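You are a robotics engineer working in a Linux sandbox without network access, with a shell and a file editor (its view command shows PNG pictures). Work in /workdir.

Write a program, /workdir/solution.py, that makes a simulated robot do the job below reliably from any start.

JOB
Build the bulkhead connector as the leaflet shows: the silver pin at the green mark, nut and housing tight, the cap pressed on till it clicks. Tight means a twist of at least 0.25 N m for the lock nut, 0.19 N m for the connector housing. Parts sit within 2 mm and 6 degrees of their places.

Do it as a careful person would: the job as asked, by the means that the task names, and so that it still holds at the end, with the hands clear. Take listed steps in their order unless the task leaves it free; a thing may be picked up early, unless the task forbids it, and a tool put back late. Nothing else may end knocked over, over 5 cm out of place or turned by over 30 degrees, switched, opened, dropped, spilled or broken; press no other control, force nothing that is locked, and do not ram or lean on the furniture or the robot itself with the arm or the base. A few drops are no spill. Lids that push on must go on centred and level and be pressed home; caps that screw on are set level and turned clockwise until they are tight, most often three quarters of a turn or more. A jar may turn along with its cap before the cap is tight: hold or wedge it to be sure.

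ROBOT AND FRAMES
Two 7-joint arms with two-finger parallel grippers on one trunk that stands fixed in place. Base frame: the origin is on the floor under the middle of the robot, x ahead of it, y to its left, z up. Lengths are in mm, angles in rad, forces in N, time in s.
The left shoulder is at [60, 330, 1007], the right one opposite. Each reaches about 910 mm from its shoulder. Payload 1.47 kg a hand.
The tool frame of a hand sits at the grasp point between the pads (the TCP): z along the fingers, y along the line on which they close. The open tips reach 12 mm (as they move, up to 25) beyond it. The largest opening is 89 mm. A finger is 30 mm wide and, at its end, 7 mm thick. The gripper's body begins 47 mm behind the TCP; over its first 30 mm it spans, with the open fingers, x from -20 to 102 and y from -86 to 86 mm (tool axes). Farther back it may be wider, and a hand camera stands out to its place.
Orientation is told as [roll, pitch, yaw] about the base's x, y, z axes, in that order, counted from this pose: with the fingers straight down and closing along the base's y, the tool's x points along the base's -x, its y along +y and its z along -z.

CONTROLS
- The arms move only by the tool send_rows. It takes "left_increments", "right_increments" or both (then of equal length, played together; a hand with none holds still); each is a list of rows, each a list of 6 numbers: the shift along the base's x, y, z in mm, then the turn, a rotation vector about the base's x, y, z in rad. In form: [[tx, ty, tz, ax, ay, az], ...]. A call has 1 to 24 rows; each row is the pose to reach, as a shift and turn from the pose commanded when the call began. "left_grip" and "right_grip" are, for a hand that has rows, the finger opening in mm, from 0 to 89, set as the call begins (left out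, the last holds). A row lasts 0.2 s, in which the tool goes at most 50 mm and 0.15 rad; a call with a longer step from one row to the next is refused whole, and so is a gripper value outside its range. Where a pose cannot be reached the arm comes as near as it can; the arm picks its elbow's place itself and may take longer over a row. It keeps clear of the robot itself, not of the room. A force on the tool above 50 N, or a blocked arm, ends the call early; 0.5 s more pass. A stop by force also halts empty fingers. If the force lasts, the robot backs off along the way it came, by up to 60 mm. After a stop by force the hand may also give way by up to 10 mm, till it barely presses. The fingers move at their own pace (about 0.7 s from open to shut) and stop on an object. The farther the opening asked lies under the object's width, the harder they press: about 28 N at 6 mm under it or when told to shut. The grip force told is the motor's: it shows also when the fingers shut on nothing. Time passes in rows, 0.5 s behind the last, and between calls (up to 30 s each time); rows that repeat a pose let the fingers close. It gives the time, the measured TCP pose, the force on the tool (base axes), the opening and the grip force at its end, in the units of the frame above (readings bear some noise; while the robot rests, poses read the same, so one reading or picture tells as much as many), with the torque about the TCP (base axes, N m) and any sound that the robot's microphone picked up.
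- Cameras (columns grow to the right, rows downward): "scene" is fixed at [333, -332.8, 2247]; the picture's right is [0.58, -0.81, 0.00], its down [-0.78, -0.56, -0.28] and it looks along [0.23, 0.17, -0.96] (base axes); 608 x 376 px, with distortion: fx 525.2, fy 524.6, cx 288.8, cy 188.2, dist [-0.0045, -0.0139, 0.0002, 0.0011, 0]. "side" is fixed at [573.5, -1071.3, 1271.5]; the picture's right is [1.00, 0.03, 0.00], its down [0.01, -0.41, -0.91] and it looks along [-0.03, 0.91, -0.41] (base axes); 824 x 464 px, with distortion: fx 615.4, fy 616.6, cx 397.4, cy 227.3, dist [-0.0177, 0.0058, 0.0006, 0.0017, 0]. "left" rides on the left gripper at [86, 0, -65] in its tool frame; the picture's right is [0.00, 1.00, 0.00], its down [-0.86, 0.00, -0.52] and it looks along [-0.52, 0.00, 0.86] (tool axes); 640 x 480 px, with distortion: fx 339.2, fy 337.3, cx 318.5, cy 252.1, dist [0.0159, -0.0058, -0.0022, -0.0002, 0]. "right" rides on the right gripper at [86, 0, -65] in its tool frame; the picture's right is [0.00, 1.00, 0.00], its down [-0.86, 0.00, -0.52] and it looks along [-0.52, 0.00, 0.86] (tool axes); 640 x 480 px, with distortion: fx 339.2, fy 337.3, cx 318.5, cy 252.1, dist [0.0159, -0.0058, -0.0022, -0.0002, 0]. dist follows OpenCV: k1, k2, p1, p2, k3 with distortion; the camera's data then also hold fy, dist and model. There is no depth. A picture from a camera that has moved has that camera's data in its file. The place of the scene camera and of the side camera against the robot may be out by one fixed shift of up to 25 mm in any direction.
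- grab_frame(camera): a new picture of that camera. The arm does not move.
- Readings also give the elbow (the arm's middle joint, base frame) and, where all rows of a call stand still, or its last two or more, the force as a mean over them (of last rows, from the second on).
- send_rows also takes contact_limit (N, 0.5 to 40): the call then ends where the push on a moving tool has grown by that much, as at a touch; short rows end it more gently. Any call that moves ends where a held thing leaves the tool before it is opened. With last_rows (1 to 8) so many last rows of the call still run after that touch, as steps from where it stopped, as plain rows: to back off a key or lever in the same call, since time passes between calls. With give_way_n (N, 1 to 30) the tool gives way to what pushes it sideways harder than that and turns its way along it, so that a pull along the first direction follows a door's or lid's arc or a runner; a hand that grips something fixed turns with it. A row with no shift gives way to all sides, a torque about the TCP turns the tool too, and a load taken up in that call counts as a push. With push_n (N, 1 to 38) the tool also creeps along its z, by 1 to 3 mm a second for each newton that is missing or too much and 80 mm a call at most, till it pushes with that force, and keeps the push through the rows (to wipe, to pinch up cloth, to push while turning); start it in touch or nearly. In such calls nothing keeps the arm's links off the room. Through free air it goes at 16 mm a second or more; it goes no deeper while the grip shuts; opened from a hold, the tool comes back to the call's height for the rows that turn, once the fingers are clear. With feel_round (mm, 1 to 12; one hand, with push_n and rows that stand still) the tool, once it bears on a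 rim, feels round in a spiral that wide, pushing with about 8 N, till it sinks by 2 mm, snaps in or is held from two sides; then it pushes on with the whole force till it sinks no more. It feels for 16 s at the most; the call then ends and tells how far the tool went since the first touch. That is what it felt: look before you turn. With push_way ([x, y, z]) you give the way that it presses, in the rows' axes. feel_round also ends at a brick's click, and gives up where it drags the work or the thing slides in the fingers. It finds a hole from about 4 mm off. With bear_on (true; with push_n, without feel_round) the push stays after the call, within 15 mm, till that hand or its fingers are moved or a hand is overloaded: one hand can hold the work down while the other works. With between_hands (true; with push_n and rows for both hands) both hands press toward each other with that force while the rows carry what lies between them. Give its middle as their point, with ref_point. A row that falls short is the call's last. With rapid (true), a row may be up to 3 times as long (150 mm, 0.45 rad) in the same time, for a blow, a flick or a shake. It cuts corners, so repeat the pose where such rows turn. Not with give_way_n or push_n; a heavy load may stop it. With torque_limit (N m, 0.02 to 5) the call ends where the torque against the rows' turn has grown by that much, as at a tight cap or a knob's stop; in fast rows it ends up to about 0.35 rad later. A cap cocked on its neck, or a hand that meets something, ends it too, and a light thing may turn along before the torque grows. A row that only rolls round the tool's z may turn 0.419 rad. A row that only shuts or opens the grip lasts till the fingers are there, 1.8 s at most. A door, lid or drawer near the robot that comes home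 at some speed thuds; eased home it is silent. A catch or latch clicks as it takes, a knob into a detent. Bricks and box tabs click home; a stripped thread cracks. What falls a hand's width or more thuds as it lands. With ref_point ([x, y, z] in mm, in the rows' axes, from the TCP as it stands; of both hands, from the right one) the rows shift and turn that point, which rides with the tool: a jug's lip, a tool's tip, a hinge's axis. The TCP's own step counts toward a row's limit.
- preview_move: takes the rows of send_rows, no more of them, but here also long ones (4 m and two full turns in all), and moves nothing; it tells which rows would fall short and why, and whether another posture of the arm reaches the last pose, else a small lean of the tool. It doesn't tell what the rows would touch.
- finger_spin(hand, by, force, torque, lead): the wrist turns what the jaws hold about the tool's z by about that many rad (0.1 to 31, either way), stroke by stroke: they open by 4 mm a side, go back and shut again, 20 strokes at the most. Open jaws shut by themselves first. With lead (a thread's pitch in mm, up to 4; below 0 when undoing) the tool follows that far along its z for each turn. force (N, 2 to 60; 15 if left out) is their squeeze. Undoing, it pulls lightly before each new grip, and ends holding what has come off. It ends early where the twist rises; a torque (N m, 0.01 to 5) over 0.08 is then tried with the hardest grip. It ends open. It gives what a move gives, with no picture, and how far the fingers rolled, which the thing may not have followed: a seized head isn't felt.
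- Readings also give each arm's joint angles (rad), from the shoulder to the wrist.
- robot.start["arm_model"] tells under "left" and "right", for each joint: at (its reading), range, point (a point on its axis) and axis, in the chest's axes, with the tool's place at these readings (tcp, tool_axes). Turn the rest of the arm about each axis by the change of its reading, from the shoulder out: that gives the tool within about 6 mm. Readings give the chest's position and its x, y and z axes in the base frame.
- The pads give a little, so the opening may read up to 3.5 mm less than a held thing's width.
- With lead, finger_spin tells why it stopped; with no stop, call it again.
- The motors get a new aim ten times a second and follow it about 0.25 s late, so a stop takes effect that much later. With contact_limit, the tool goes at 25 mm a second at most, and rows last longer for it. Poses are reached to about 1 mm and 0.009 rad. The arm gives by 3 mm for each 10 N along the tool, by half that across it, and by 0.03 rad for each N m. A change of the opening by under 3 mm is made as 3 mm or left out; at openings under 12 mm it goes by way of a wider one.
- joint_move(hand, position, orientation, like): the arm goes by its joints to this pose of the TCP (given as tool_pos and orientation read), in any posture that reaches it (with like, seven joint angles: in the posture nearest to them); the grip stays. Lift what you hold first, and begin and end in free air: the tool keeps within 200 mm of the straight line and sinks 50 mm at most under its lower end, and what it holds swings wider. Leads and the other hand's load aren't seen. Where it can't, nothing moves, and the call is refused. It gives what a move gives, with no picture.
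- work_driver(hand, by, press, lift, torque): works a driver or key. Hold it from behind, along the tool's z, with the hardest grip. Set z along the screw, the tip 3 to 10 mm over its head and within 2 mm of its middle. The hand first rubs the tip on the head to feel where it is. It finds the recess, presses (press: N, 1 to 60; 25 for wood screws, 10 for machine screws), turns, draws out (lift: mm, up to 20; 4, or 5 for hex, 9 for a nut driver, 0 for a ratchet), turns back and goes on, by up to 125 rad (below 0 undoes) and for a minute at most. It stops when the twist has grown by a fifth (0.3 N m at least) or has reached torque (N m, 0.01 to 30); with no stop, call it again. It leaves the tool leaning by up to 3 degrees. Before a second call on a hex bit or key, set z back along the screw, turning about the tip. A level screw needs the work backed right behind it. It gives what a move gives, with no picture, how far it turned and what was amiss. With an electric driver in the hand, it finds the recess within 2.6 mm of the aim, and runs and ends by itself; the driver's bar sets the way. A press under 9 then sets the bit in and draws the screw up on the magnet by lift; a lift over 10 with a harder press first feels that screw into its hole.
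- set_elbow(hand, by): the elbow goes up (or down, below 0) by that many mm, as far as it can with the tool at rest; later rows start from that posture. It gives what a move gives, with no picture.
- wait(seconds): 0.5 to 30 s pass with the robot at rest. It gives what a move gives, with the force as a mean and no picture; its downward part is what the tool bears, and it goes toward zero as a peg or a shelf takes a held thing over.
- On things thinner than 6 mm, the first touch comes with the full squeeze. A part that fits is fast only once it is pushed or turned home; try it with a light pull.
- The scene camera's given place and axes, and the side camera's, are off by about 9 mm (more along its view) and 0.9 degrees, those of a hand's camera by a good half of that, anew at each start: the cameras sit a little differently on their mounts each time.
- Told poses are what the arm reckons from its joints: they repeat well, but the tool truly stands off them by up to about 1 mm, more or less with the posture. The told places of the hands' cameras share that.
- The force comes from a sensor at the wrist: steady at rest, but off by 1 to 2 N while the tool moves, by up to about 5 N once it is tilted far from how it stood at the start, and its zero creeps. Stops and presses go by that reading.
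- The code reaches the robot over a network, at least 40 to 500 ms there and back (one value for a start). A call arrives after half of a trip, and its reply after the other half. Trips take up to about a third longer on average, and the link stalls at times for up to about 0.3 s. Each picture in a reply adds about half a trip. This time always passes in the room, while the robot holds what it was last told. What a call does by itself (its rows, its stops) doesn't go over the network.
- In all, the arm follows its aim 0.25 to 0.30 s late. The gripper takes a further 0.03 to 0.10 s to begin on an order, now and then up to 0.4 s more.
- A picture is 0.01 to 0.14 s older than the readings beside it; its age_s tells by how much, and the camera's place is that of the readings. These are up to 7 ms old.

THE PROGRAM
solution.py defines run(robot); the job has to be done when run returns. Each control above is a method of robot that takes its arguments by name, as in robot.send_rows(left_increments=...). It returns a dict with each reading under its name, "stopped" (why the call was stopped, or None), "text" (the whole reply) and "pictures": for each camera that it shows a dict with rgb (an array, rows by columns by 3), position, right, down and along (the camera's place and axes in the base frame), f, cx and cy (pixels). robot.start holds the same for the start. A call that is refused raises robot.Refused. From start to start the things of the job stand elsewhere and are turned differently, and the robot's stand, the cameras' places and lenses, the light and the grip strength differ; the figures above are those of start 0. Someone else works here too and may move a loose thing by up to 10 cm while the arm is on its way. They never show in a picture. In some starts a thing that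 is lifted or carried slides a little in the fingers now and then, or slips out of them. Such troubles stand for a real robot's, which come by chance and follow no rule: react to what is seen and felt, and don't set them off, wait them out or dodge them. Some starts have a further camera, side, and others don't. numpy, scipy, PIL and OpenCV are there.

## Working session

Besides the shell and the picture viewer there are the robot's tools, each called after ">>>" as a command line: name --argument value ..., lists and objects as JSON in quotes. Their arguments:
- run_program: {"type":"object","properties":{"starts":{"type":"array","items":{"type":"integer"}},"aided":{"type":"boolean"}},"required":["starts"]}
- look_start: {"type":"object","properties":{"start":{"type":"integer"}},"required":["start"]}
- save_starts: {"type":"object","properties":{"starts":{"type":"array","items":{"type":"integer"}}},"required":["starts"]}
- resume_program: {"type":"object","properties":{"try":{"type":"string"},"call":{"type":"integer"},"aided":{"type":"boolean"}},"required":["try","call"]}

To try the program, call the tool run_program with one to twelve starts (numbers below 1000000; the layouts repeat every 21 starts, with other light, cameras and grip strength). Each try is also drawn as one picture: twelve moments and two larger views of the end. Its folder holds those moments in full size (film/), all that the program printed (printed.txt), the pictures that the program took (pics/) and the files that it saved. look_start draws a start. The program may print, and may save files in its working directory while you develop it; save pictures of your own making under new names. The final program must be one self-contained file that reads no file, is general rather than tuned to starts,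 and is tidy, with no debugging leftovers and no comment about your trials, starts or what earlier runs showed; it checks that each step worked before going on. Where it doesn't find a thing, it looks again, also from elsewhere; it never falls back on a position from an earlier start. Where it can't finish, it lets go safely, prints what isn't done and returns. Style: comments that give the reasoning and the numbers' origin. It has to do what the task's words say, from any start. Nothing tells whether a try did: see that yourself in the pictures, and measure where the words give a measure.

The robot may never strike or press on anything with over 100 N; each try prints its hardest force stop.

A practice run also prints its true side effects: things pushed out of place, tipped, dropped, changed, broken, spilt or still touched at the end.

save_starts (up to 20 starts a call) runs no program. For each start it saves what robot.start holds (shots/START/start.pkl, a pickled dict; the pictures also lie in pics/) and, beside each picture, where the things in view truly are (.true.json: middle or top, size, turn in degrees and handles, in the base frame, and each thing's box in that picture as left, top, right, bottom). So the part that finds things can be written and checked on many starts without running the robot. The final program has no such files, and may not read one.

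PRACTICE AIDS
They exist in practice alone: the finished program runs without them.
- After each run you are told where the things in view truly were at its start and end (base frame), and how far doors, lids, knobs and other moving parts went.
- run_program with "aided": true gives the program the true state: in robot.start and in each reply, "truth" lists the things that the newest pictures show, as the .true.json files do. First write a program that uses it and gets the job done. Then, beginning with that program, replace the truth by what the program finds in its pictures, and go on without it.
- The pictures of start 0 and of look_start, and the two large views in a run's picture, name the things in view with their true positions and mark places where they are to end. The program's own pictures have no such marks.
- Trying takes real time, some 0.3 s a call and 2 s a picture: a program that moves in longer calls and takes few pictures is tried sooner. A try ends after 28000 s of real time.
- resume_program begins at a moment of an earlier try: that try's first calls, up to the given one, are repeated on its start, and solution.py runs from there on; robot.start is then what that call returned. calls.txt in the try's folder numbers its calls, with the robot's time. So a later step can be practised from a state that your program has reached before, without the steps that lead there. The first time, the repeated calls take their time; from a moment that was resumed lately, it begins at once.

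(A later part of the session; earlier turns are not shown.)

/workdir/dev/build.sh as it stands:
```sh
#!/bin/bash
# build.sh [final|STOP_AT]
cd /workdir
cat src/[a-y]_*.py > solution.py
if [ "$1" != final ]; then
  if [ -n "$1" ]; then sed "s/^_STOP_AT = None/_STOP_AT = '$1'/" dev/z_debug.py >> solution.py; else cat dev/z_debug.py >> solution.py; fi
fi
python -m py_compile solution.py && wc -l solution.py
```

```bash
cd /workdir && cat src/i_job* src/j_run*
```

```text
# ---------------------------------------------------------------------------------------------
# The job
# ---------------------------------------------------------------------------------------------

CENTRE = Pose(np.zeros(3))  # the seat of a part that needs no turning, in the shell's frame
HOVER = 12.0  # a part is checked this far above the connector
RELAY = 60.0  # the cost of laying a part on its side again: more than that of any way to stand it up
# Where to try when a part does not go in: along the heading (the direction that the fingers do
# not centre), across it, and turned (degrees).
NUDGES = [(0, 0, 0), (1, 0, 0), (-1, 0, 0), (0, 0, 3), (0, 0, -3), (0, 0.9, 0), (0, -0.9, 0), (2, 0, 0), (-2, 0, 0)]
# A pin that has swung in the fingers misses by much more. Only on the rack is there room to feel that far.
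RACK_NUDGES = [(along, 0, 0) for along in sorted(span(-12.5, 12.5, 2.5), key=abs)]


class Job:
    def __init__(self, robot):
        self.bench = Bench(robot)
        self.core = Pose(np.zeros(3), spin(KEY))  # the lower insert's axis and green mark in the shell's frame
        self.proud = 0.0  # how far above its rest the gasket has been felt

    def fitter(self):
        """The arm that inspects, presses and turns. The arms disagree by up to 2 mm, so one does it all."""
        return self.bench.nearer_arm(self.bench.shell.at)

    # Taking and setting down

    def take(self, grasp):
        arm, part, pose, bench = grasp.arm, grasp.part, grasp.source, self.bench
        over = part.top(pose) - (pose @ grasp.hold).apply(hand_points(grasp.opening))[:, 2].min()
        bench.travel(arm, (pose @ grasp.hold).shifted((over + 22) * UP), grasp.opening)
        if part not in bench.fallen:
            pose = bench.resight(part, arm.look())
        if pose is None:
            raise Missed(f"the {part.name} is not where it was")
        goal = pose @ grasp.hold
        arm.glide(goal.shifted((over + 6) * UP))
        if part is GASKET or part in PINS and pose.tilt > ON_ITS_SIDE:
            # So thin a thing is squeezed out again unless the fingertips bear on what it lies on.
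            arm.lower(goal.shifted(-3 * UP), 4, step=1)
            arm.follow([arm.tool.shifted(-UP)] * 2)
        else:
            arm.lower(goal, 5, step=2.5)
        if arm.tool.at[2] > goal.at[2] + (5 if part in bench.fallen else 3):
            raise Missed(f"the fingers touched something on their way to the {part.name}")
        arm.grip(part.width - part.squeeze)
        if part is SEAL:  # rubber takes a moment to settle between the pads
            arm.follow([arm.tool] * 3)
        # The pads give by up to 3.5 mm, and they may have caught a pin by its collar.
        widest = (2 * part.radius if part in PINS else part.width) + 3
        if not (arm.gripping and part.width - 5.5 <= arm.opening <= widest):
            arm.grip(grasp.opening)
            raise Missed(f"the fingers did not close on the {part.name}")
        held = arm.tool.inverse() @ pose
        held.at[1] = grasp.hold.inverse().at[1]  # the fingers have pushed it into their middle
        arm.held = part, held
        del bench.lying[part]
        return pose

    def check_in_hand(self, arm, view):
        """Measure how the part sits in the fingers now; it may have slid between the pads."""
        part, held = arm.held
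        if part in PINS:  # the camera sees a pin nearly end on, and it mirrors what is around it
            return
        # The soft seal is an oval while it is held.
        squash = Pose(np.zeros(3), np.diag([1, min((arm.opening + 0.8) / part.width, 1) if part is SEAL else 1, 1]))
        believed, frame = view.tool @ squash @ held, spin(view.tool.yaw)
        pivot = held.inverse().apply([0, 0, tip_reach(part.width) - 4])
        loose = 4 if part is GASKET else 0.3  # held by its wall, it can sag and swing
        slack = (2, 0.2, 2, loose, 1.5, 2 if part.period else loose)
        slides = [nudged(believed, np.array([x, 0, z, 0, pitch, 0]), frame, pivot)
                  for x, z, pitch in lattice(span(-9, 9, 1.5), span(-max(part.slide, 10), 5, 1.5), span(-12, 12, 4))]
        slid = best_pose(view, part.shape, [believed] + slides, width=0.9)
        (pose, support), (other, more) = (fit([view], part.shape, start, slack, frame, pivot, reaches=(3, 2, 1.5))
                                          for start in (believed, slid))
        if more > support + 0.08:
            pose, support = other, more
        seen = view.tool.inverse() @ pose
        seen = Pose(seen.at, rot(rotvec(seen.axes)))
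        # One picture is good to about 3 mm in depth and 4 degrees; within that the grip is the better guide.
        if support > 0.3 and (part is GASKET or seen.distance_to(held) > 3.5 or seen.angle_to(held) > 4.5):
            arm.held = part, seen

    def feel_in(self, arm, goal, within, nudges):
        """Lower the held part onto a pose, trying beside it if it stops more than so far above."""
        part, held = arm.held
        for along, across, turn in nudges:
            if turn and not part.period:
                continue
            tool = Pose(goal.at + spin(arm.tool.yaw) @ [along, across, 0], spin(turn) @ goal.axes) @ held.inverse()
            arm.rise(3 * bool(along or across or turn))
            arm.glide(Pose(np.r_[tool.at[:2], arm.tool.at[2]], tool.axes))
            arm.lower(tool, 6)
            self.bench.check_hold(arm)
            if arm.tool.at[2] < tool.at[2] + within:
                arm.grip(part.width + 10)
                arm.held = None
                return True
        return False

    def insert(self, arm, seat):
        """Bring the held part to its seat (in the shell's frame, at bench height). True if it went in."""
        part, bench = arm.held[0], self.bench

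        def hovering():
            return (bench.shell @ seat).shifted((bench.built + HOVER + part.slide) * UP) @ arm.held[1].inverse()

        for _ in range(1 if part in PINS else 2):  # each miss swings a pin further round in the fingers
            bench.travel(arm, hovering())
            for _ in range(3):
                view = arm.look()
                self.check_in_hand(arm, view)
                bench.anchor(view, arm)
                if arm.tool.distance_to(hovering()) < 3 and arm.tool.angle_to(hovering()) < 2.5:
                    break
                bench.travel(arm, hovering())
            fingers = arm.held[1].inverse().apply(hand_points(round(arm.opening)))[:, 2].min()
            low = max(part.rest - 1.5, part.floor - fingers)
            if self.feel_in(arm, (bench.shell @ seat).shifted(low * UP), 3 if part in PINS else 4, NUDGES):
                return True
        return False

    def set_down(self, arm, pose):
        """Put the held part down on the mat, or stand a pin in the rack."""
        part, bench = arm.held[0], self.bench
        racked = part in PINS and pose.at[2] > BENCH + 2 and pose.tilt < 1
        bench.travel(arm, pose.shifted((45 if racked else 20) * UP) @ arm.held[1].inverse())
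        if not racked:
            self.feel_in(arm, pose.shifted(-6 * UP), np.inf, NUDGES[:1])
        elif not self.feel_in(arm, pose.shifted(9 * UP), 6, RACK_NUDGES):
            self.let_go(arm)

    def let_go(self, arm):
        """Put the held part on a free spot of the mat, just as it hangs."""
        part, pose = arm.held[0], arm.tool @ arm.held[1]
        self.set_down(arm, part.resting(self.bench.free_spots(part, pose.at)[0], pose.axes))

    def drag(self, part):
        """Draw a part that cannot be gripped out into the open. True if there was a way to try it."""
        bench, source = self.bench, self.bench.lying[part]
        ways = drags(bench.arms, part, source, bench.blocks(but=part)) if source.tilt > ON_ITS_SIDE else ()
        drag = min(ways, key=lambda way: way.cost, default=None)
        if drag:
            arm, start = drag.arm, source @ drag.hold
            bench.travel(arm, start.shifted(20 * UP), 0)
            arm.lower(start.shifted(-4 * UP), 3, step=1)
            shift = drag.target.at - source.at
            arm.follow([arm.tool.shifted(share * shift) for share in span(0, 1, 0.05)], push_n=5, push_way=[0, 0, -1])
            arm.rise(70)
        return bool(drag)

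    def stopovers(self, part, source):
        """Poses in which to put a part down, the most useful first: cost, pose, step it may be turned by."""
        bench = self.bench
        spots = list(enumerate(bench.free_spots(part, source.at)))

        def tilted(tilt):
            return rot(np.radians(tilt - source.tilt) * unit(np.cross(UP, source.axes[:, 2]))) @ source.axes

        if part not in PINS:  # let go at up to 32 degrees, even the housing rocks onto its base
            for tilt, (rank, spot) in itertools.product((0, 20, 32) if source.tilt > ON_ITS_SIDE else (0,), spots):
                yield 10 + tilt + rank / 5, part.resting(spot, tilted(tilt)), 1
        elif source.tilt < ON_ITS_SIDE or lies_flat(source):
            for slot in bench.free_slots():
                yield 10, Pose(slot, tilted(0)), 1
        if source.tilt > ON_ITS_SIDE:  # it may have to be laid another way round before it can be stood up
            for (rank, spot), heading in itertools.product(spots, range(0, 360, 30)):
                axes = spin(heading - heading_of(source.axes[:, 2])) @ tilted(90)
                yield RELAY + 2 * rank, part.resting(spot, axes), 360
        if source.tilt > ON_ITS_HEAD:  # only near the robot can the hand lean enough to tip it over
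            yield 2 * RELAY, part.resting(spots[0][1], source.axes), 1

    def way_home(self, grasps, part, seat):
        """The best of these grasps for putting a part on the connector, or None."""
        if part in PINS:  # the pin must be well in its hole before the fingers come down to the others
            grasps = [grasp for grasp in grasps if grasp.lowest > part.floor - part.mouth + 8]
        goal = (self.bench.shell @ seat).shifted(max(part.rest, part.floor - part.bite) * UP)
        return easiest(grasps, goal, part.period, self.bench.blocks(but=part, connector=False))

    def cost_onward(self, part, pose, seat):
        """What it will cost to go on from a stopover."""
        bench, blocks = self.bench, self.bench.blocks(but=part)
        if pose.tilt < ON_ITS_SIDE and part in bench.fallen:
            return 0
        grasps = clear_grasps(bench.arms, part, pose, blocks)
        if pose.tilt < ON_ITS_SIDE:
            home = self.way_home(grasps, part, seat)
            return min(home.cost if home else np.inf, 15 + grasps[0].cost if grasps else np.inf)
        handy = [grasp for grasp in grasps if grasp.source is pose and grasp.cost < 7]
        stands = itertools.takewhile(lambda stop: stop[0] < RELAY, self.stopovers(part, pose))
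        way = next(filter(None, (easiest(handy, stand, 1, blocks) for _, stand, _ in stands)), None)
        if way is None and part in PINS:
            way = self.way_home(handy, part, seat)
        return way.cost if way else 100  # laid in the open, it can at least be taken again

    def plan(self, part, seat, failed):
        """A grasp and True for the way to the connector, or else one that leaves the part better placed."""
        bench, source, blocks = self.bench, self.bench.lying[part], self.bench.blocks(but=part)
        grasps, fallen = clear_grasps(bench.arms, part, source, blocks, failed), part in bench.fallen
        best = direct = self.way_home(grasps, part, seat) if not fallen or part in PINS and lies_flat(source) else None
        least = best.cost + 20 * fallen if best else np.inf  # a fallen pin is better stood in the rack first
        for cost, pose, period in self.stopovers(part, source):
            grasp = easiest(grasps, pose, period, blocks) if cost < least else None
            if grasp and cost + grasp.cost < least:
                cost += grasp.cost + self.cost_onward(part, grasp.target, seat)
                if cost < least:
                    best, least = grasp, cost
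        return best, best is direct

    def mount(self, part, seat):
        """Fetch a part and put it on the connector. Gives the arm that did it."""
        bench, failed, trust = self.bench, [], True
        for _ in range(15):
            grasp, home = self.plan(part, seat, failed)
            if grasp is None:  # one that seemed to stand may in truth be propped on something
                if not ((self.drag(part) or trust) and bench.seek(part, bench.lying[part].at, trust=False)):
                    raise Stuck(f"there is no clear way to take the {part.name}")
                trust = False
                continue
            arm, trust, done = grasp.arm, True, False
            try:
                source = self.take(grasp)
                done = home and self.insert(arm, Pose(seat.at, bench.shell.axes.T @ grasp.target.axes))
                if not done:
                    self.set_down(arm, source if home else grasp.target)
            except Missed as trouble:
                print(f"{trouble}; looking again")
                trust = not failed
                failed.append(grasp.source @ grasp.hold)
            last = arm.tool.at
            at_connector = np.hypot(*(last - bench.shell.at)[:2]) < 60
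            if at_connector:
                bench.built = max(bench.built, part.rest + part.height)
            if done:
                return arm
            arm.rise(70)
            if not bench.seek(part, last, trust):
                if at_connector:  # it may have dropped into its place; the step's own check will tell
                    return arm
                raise Stuck(f"the {part.name} is lost")
        raise Stuck(f"the {part.name} could not be fitted")

    def inspect(self, part, seat):
        """Where a part really sits on the connector, in the shell's frame, or None if it is not there."""
        bench = self.bench
        view = bench.look_at(bench.shell.at + (part.rest + part.height) * UP, 160, self.fitter, lean=20)
        bench.anchor(view, self.fitter)
        expected = (bench.shell @ seat).shifted(part.rest * UP)
        if part in (GASKET, NUT, RING):  # what they sit on stands out above them
            view = view.without(bench.shell.apply(circle(24, bench.built)[:, :3]))
        pose = best_pose(view, part.shape, [expected.shifted(up * UP) for up in span(0, 30, 1.5)])
        pose, support = fit([view], part.shape, pose, (0.4, 0.4, 4, 2, 2, 3 if part.period else 0.01))
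        if part is HOUSING:  # its outline is lost against the flange, which has the same green
            support = painted(view, pose.apply(face_points(part)), part.paint)
        return bench.shell.inverse() @ pose if support > 0.45 else None

    def upright(self, heading, tips, opening):
        """The tool straight down over the connector, its fingertips at this height."""
        place = self.bench.shell.at + (tips + tip_reach(opening)) * UP
        return Pose(place, hand_axes(self.fitter.outward(place) + heading, 0))

    def press(self, part, force, heading=0.0):
        """Press a part down with the fingertips. Gives how far it still stands above its rest."""
        bench, arm, opening = self.bench, self.fitter, part.spread
        top = part.rest + max(high for _, outer, _, high in part.shape.tubes if outer > opening / 2)
        bench.travel(arm, self.upright(heading, bench.built + 30, opening), opening)
        arm.lower(self.upright(heading, top - 2, opening), 5, step=2.5)
        arm.follow([arm.tool] * 8, push_n=force)
        above = arm.tool.at[2] - self.upright(heading, top, opening).at[2]
        # The arm's aim has sunk by 0.7 mm a newton. Spread fingers open, lest they take the part along.
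        arm.glide(arm.tool.shifted((bench.built + 20 - top + 0.7 * force) * UP), opening=1.15 * opening)
        return above

    def tighten(self, part, tips, needed):
        """Screw a part down, fingertips at this height, until it bears the needed twist. Gives the turns."""
        bench, arm = self.bench, self.fitter
        opening, stroke = part.width + 14, 2 * ROLL - 20
        start = self.upright(ROLL, tips, part.width)
        bench.travel(arm, start.shifted((bench.built + 30 - tips) * UP), opening)
        arm.glide(start.shifted((part.rest + part.height + 5 - tips) * UP))
        if not arm.lower(start, 6, step=4):
            raise Stuck(f"the fingers cannot get round the {part.name}")
        for strokes in range(12):  # it takes four turns at most, that is seven strokes
            zero, peak, angle = arm.twist, 0.0, 0.0
            arm.grip(part.width - 12)
            while angle < stroke - 5 and peak < 1.2 * needed:
                # Rows of 0.1 rad: the twist then overshoots no further than the pads would slip anyway.
                rows = [Pose(arm.tool.at - THREAD * turn / 360 * UP, spin(-turn) @ arm.tool.axes)
                        for turn in span(0, stroke - angle, 5.7)[1:]]
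                if not arm.follow(rows, torque_limit=0.22):
                    peak = self.bear(arm, 1.55 * needed + zero) - zero
                angle = start.yaw - arm.tool.yaw
            arm.grip(opening)
            if peak >= 1.2 * needed:
                arm.rise(bench.built + 14 - tips)
                return (strokes * stroke + angle) / 360
            # The part has drawn the hand aside, so the first move misses by that much. A grip off
            # the middle would lever the shell out of its pocket.
            arm.glide(start)
            arm.glide(start)
        raise Stuck(f"the {part.name} does not get tight")

    def bear(self, arm, twist):
        """Turn on in small steps, reading the twist at rest, until it reaches this. Gives the highest."""
        peak = -np.inf
        for _ in range(10):
            arm.follow([Pose(arm.tool.at, spin(-1.7) @ arm.tool.axes)] * 3)
            peak = max(peak, arm.twist)
            if peak > twist:
                break
        return peak

    def fit_part(self, part, seat=CENTRE):
        """Mount a part and see that it sits. One that has fallen off again is fetched once more."""
        for _ in range(2):
            self.mount(part, seat)
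            sits = self.bed_gasket() if part is GASKET else self.settle(part, seat)
            if sits:
                return sits
            if not self.bench.seek(part, self.bench.shell.at):
                break
        raise Stuck(f"the {part.name} does not sit in its place")

    def settle(self, part, seat):
        """Where a part sits, or None if it does not; one that seems to hang too high is pressed home."""
        felt_home = False
        for heading in (0, 90, 45, None):
            pose = self.inspect(part, seat)
            if pose and (felt_home or pose.at[2] < part.rest + 2.5 and pose.tilt < 7):
                return pose
            felt_home = heading is not None and self.press(part, 10, heading) < 1.5
        return None

    def bed_gasket(self):
        """It tends to hang on the barrel's thread, so it is pressed down all round. True once it lies flat."""
        heights = [np.inf]
        for heading in (90, 0, 45, -45, 90, 0):
            heights.append(self.press(GASKET, 10, heading))
            self.proud = max(heights[-2:])
            if self.proud < 2.5:  # fingertips that miss it land 4 mm lower, on the flange
                return self.proud > -2 or self.inspect(GASKET, CENTRE) is not None
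        return False

    # The steps of the leaflet

    def gasket(self):
        self.fit_part(GASKET)

    def screw_on(self, part, tips, needed, home):
        """Set a threaded part on, tighten it, and see that it has run all the way down."""
        self.fit_part(part)
        travel = THREAD * self.tighten(part, tips, needed)
        self.bench.built = max(self.bench.built - travel, home + part.height, 45)
        if part.rest - travel > home + 1:
            raise Stuck(f"the {part.name} has jammed on its thread")

    def nut(self):
        """The fingertips must keep above the gasket, or its drag would pass for tightness."""
        self.screw_on(NUT, 31 + max(self.proud, 0), 0.25, 28)

    def lower_insert(self):
        pose = self.fit_part(LOWER, self.core)
        self.core = Pose(np.r_[pose.at[:2], 0], spin(pose.yaw))

    def hole(self, number):
        """A hole of the lower insert in the shell's frame; number 0 is at the green mark."""
        return self.core @ Pose(PITCH_CIRCLE * level(60 * number), spin(60 * number))

    def read_holes(self, arm, pins):
        """What stands in each hole, seen from above; if not so many pins, it looks again otherwise."""
        bench = self.bench
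        for turn, lean in ((0, 28), (50, 28), (-50, 22)):
            view = bench.look_at(bench.shell.at + EARTH.mouth * UP, 150, arm, turn, lean)
            bench.anchor(view, arm)
            found = [pin_in(view, (bench.shell @ self.hole(number)).apply(EARTH.mouth * UP)) for number in range(6)]
            if found[0] == EARTH.name and found.count(None) == 6 - pins:
                break
        return found

    def pins(self):
        bench, found = self.bench, [None] * 6
        for count, pin in enumerate(PINS, 1):
            for _ in range(3):
                # The holes nearest the robot come first, where they hide least from the camera.
                number = next(number for number in (0, 5, 4, 3, 1, 2) if not found[number])
                now = self.read_holes(self.mount(pin, self.hole(number)), count)
                if now[0] == EARTH.name and now.count(None) == 6 - count:
                    found = now
                    break
                if pin is EARTH and pin.name in now:  # in the wrong hole: it is drawn out again
                    bench.lying[pin] = (bench.shell @ self.hole(now.index(pin.name))).shifted(pin.rest * UP)
                    bench.built = pin.mouth
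                elif not bench.seek(pin, bench.shell.at):
                    break
            if found.count(None) != 6 - count:
                raise Stuck(f"a {pin.name} is not in its hole")

    def seal(self):
        self.fit_part(SEAL, self.core)

    def upper_insert(self):
        self.fit_part(UPPER, self.core)

    def housing(self):
        self.screw_on(HOUSING, 55, 0.19, 38)

    def ring(self):
        self.fit_part(RING)

    def cap(self):
        for arm in self.bench.arms:
            arm.heard_snap = False
        self.fit_part(CAP)
        for force in (20, 28, 36):
            self.press(CAP, force)
            if any(arm.heard_snap for arm in self.bench.arms):
                return
        raise Stuck("the cap does not click")


def run(robot):
    job = Job(robot)
    steps = [("finding the parts", job.bench.survey), ("gasket", job.gasket), ("lock nut", job.nut),
             ("lower insert", job.lower_insert), ("pins", job.pins), ("seal disc", job.seal),
             ("upper insert", job.upper_insert), ("housing", job.housing), ("coding ring", job.ring),
             ("cap", job.cap)]
    try:
        while steps:
            steps[0][1]()
            steps.pop(0)
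    except (Stuck, robot.Refused) as trouble:
        print(f"Stopped: {trouble}. Not done: {', '.join(name for name, _ in steps)}.")
    for arm in job.bench.arms:
        with contextlib.suppress(Stuck, Missed, robot.Refused):
            if arm.held:
                job.let_go(arm)
            elif arm.grip_force > 5:
                arm.grip(arm.opening + 12)
        with contextlib.suppress(robot.Refused):
            job.bench.park(arm)
```

```bash
cd /workdir && grep -E "SEEK|find_fallen|^ take |set_down|PRINT|resight|STEP|inspect|press " runs/052_start168/log.txt | cut -c1-200 | head -70; awk 'length>120' src/*.py; dev/build.sh final
```

```text
STEP survey call 0 cpu 0
STEP gasket call 35 cpu 16
 take gasket left h-35 lean 19 -> h-29 lean 19 gap 4 [665.9 170.9 754. ] yaw -0.0 tilt 0.0 to [664.7   1.4 785.2] cost 0.9 spare 156 109
  resight [665.7 170.6 754. ] yaw 0.0 tilt 0.0 [0.87] err [0.7 0.6 0. ] dyaw 0.0 truetilt 0
    l press t137 n8 [665.9   0.3 789.4] e [ 0.7 -0.2 -1.1] h62 F [-5.   2.9  9.6] Mz 0.01 w 56.4 7.5 
  press gasket (10, 90) above -0.5
    l press t150 n8 [666.1   1.  790.1] e [ 0.5  0.1 -0.3] h-29 F [-3.1  2.7  9.7] Mz -0.07 w 55.2 5.0 
  press gasket (10, 0) above 0.2
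STEP nut call 64 cpu 17
 take lock nut left h5 lean 19 -> h-29 lean 19 gap 7 [764.1 369.7 740. ] yaw 0.0 tilt 0.0 to [665.2   0.9 776. ] cost 0.0 spare 95 112
  resight [762.8 369.1 740. ] yaw -0.0 tilt 0.0 [0.74] err [ 0.8  0.1 -0.5] dyaw 0.0 truetilt 0
  inspect lock nut want 36 [ 0.3  0.  35.6] yaw -0.0 tilt 1.8 [0.76] err [0.6 0.8 0.1] dyaw 0.0 truetilt 0
STEP lower_insert call 138 cpu 18
 take lower insert right h60 lean 19 -> h-5 lean 19 gap 7 [574.2 -85.6 740. ] yaw -25.5 tilt 0.0 to [665.4   0.9 768. ] cost 0.5 spare 222 102
  resight [573.3 -86.3 740. ] yaw -25.6 tilt 0.0 [0.97] err [-1.3  0.6  0.5] dyaw 0.4 truetilt 0
  inspect lower insert want 24 [-0.2  0.3 24.8] yaw -90.8 tilt 1.2 [0.95] err [0.4 0.5 1.3] dyaw -0.3 truetilt 0
STEP pins call 155 cpu 19
 take silver pin right h5 lean 19 -> h-1 lean 19 gap 7 [ 684.9 -183.8  744.6] yaw 0.0 tilt 0.0 to [664.9 -11.6 780. ] cost 0.3 spare 164 109
  resight [ 685.1 -184.1  745. ] yaw 0.0 tilt 0.0 [0.75] err [0.1 0.9 0.5] dyaw 0.0 truetilt 0
 take gold pin right h5 lean 19 -> h29 lean 19 gap 7 [ 644.9 -147.8  744.6] yaw 0.0 tilt 0.0 to [653.1  -4.5 780. ] cost 0.1 spare 192 127
  resight [ 645.1 -147.8  745.5] yaw 0.0 tilt 0.0 [0.78] err [0.1 1.2 1.5] dyaw 0.0 truetilt 0
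 take gold pin right h15 lean 19 -> h58 lean 19 gap 7 [ 684.9 -147.8  744.6] yaw 0.0 tilt 0.0 to [653.5   7.8 780. ] cost 0.2 spare 156 109
  resight [ 685.1 -147.9  745.4] yaw 0.0 tilt 0.0 [0.89] err [0.1 1.1 1.4] dyaw 0.0 truetilt 0
 take gold pin right h-5 lean 19 -> h-1 lean 19 gap 7 [ 644.9 -183.8  744.6] yaw 0.0 tilt 0.0 to [664.3  13.7 780. ] cost 0.3 spare 199 95
  resight [ 645.1 -183.8  745.5] yaw 0.0 tilt 0.0 [0.83] err [0.1 1.2 1.5] dyaw 0.0 truetilt 0
 take gold pin right h25 lean 19 -> h59 lean 19 gap 7 [ 644.9 -219.8  744.6] yaw 0.0 tilt 0.0 to [674.7  -4.8 780. ] cost 0.2 spare 209 96
  resight [ 645.2 -220.1  745.4] yaw 0.0 tilt 0.0 [0.87] err [0.2 0.9 1.4] dyaw 0.0 truetilt 0
 take gold pin right h15 lean 19 -> h29 lean 19 gap 7 [ 684.9 -219.8  744.6] yaw 0.0 tilt 0.0 to [675.    7.2 780. ] cost 0.0 spare 172 103
  resight [ 685.  -219.6  745.2] yaw 0.0 tilt 0.0 [0.86] err [-0.   1.4  1.2] dyaw 0.0 truetilt 0
STEP seal call 253 cpu 21
 take seal disc left h-27 lean 25 -> h-16 lean 25 gap 7 [792.8  50.8 740. ] yaw 18.5 tilt 0.0 to [664.1   1.1 795. ] cost 0.6 spare 37 133
  resight None [0.0] 
PRINT the seal disc is not where it was; looking again
  SEEK seal disc trust True True fallen False [832.6  86.7 740. ] yaw 10.8 tilt 0.0 axis h44 err [1.6 0.7 0.5] dyaw 0.8 truetilt 0 cpu 0
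 take seal disc left h-14 lean 31 -> h-56 lean 31 gap 7 [832.6  86.7 740. ] yaw 10.8 tilt 0.0 to [664.1   1.1 795. ] cost 2.3 spare 31 142
  resight [831.8  86.  740. ] yaw 10.4 tilt 0.0 [0.91] err [0.8 0.  0.5] dyaw 0.4 truetilt 0
  inspect seal disc want 55 [-0.2  0.2 55.6] yaw -90.8 tilt 4.9 [0.6] err [0.4 0.7 0.1] dyaw -0.3 truetilt 0
STEP upper_insert call 276 cpu 22
 take upper insert right h11 lean 19 -> h54 lean 19 gap 7 [577.7  46.1 740. ] yaw -14.2 tilt 0.0 to [665.1   0.9 804. ] cost 0.3 spare 158 108
  resight [576.   46.5 740. ] yaw -14.5 tilt 0.0 [0.85] err [-1.   1.5 -0. ] dyaw -0.5 truetilt 0
  inspect upper insert want 64 [-0.8 -0.1 63.9] yaw -90.4 tilt 1.4 [0.85] err [ 0.5  0.6 -0.1] dyaw 0.9 truetilt 0
STEP housing call 294 cpu 23
 take housing right h15 lean 25 -> h69 lean 25 gap 7 [ 805.6 -125.4  740. ] yaw 0.0 tilt 0.0 to [665.2   0.8 784. ] cost 0.6 spare 56 113
  resight [ 804.5 -126.1  740. ] yaw 0.0 tilt 0.0 [0.85] err [-0.5  0.9 -0. ] dyaw 0.0 truetilt 0
  set_down [ 804.5 -126.1  740. ] yaw 0.0 tilt 0.0
  SEEK housing trust True True fallen False [ 806.7 -125.7  740. ] yaw -0.0 tilt 0.0 axis h154 err [-0.3  1.3 -0. ] dyaw 0.0 truetilt 0 cpu 0
 take housing right h15 lean 25 -> h69 lean 25 gap 7 [ 806.7 -125.7  740. ] yaw -0.0 tilt 0.0 to [664.2   0.9 784. ] cost 0.6 spare 55 114
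  resight [ 806.  -125.5  740. ] yaw -0.0 tilt 0.0 [0.86] err [-1.   1.5  0. ] dyaw 0.0 truetilt 0
  inspect housing want 44 [ 1.3  1.4 44.2] yaw -0.0 tilt 1.6 [0.63] err [1.4 1.1 0.1] dyaw 0.0 truetilt 0
STEP ring call 424 cpu 26
 take coding ring right h-5 lean 19 -> h29 lean 19 gap 7 [ 763.8 -414.1  740. ] yaw 0.0 tilt 0.0 to [665.8   0.3 814. ] cost 0.0 spare 93 111
  resight [ 762.7 -413.6  740. ] yaw 0.0 tilt 0.0 [0.73] err [-0.3  1.4  0. ] dyaw 0.0 truetilt 0
  inspect coding ring want 74 [ 0.1  0.4 75.6] yaw -0.0 tilt 2.7 [0.75] err [0.6 0.1 1.6] dyaw 0.0 truetilt 0
STEP cap call 443 cpu 26
 take cap right h5 lean 19 -> h29 lean 19 gap 7 [ 732.6 -303.   740. ] yaw -0.0 tilt 0.0 to [665.3   0.5 829. ] cost 0.0 spare 132 114
  resight [ 731.6 -303.2  740. ] yaw 0.0 tilt 0.0 [0.98] err [0.6 0.8 0.5] dyaw 0.0 truetilt 0
  inspect cap want 89 [ 0.1  0.1 89.3] yaw -0.0 tilt 0.1 [1.0] err [0.9 0.5 0.8] dyaw 0.0 truetilt 0
    l press t1072 n8 [665.9   0.5 867.5] e [ 0.  -0.3 -1.3] h-28 F [-9.2  5.9 20.7] Mz 0.04 w 0.0 22.2 ['heard: snap']
  press cap (20,) above -0.7
1789 solution.py
```

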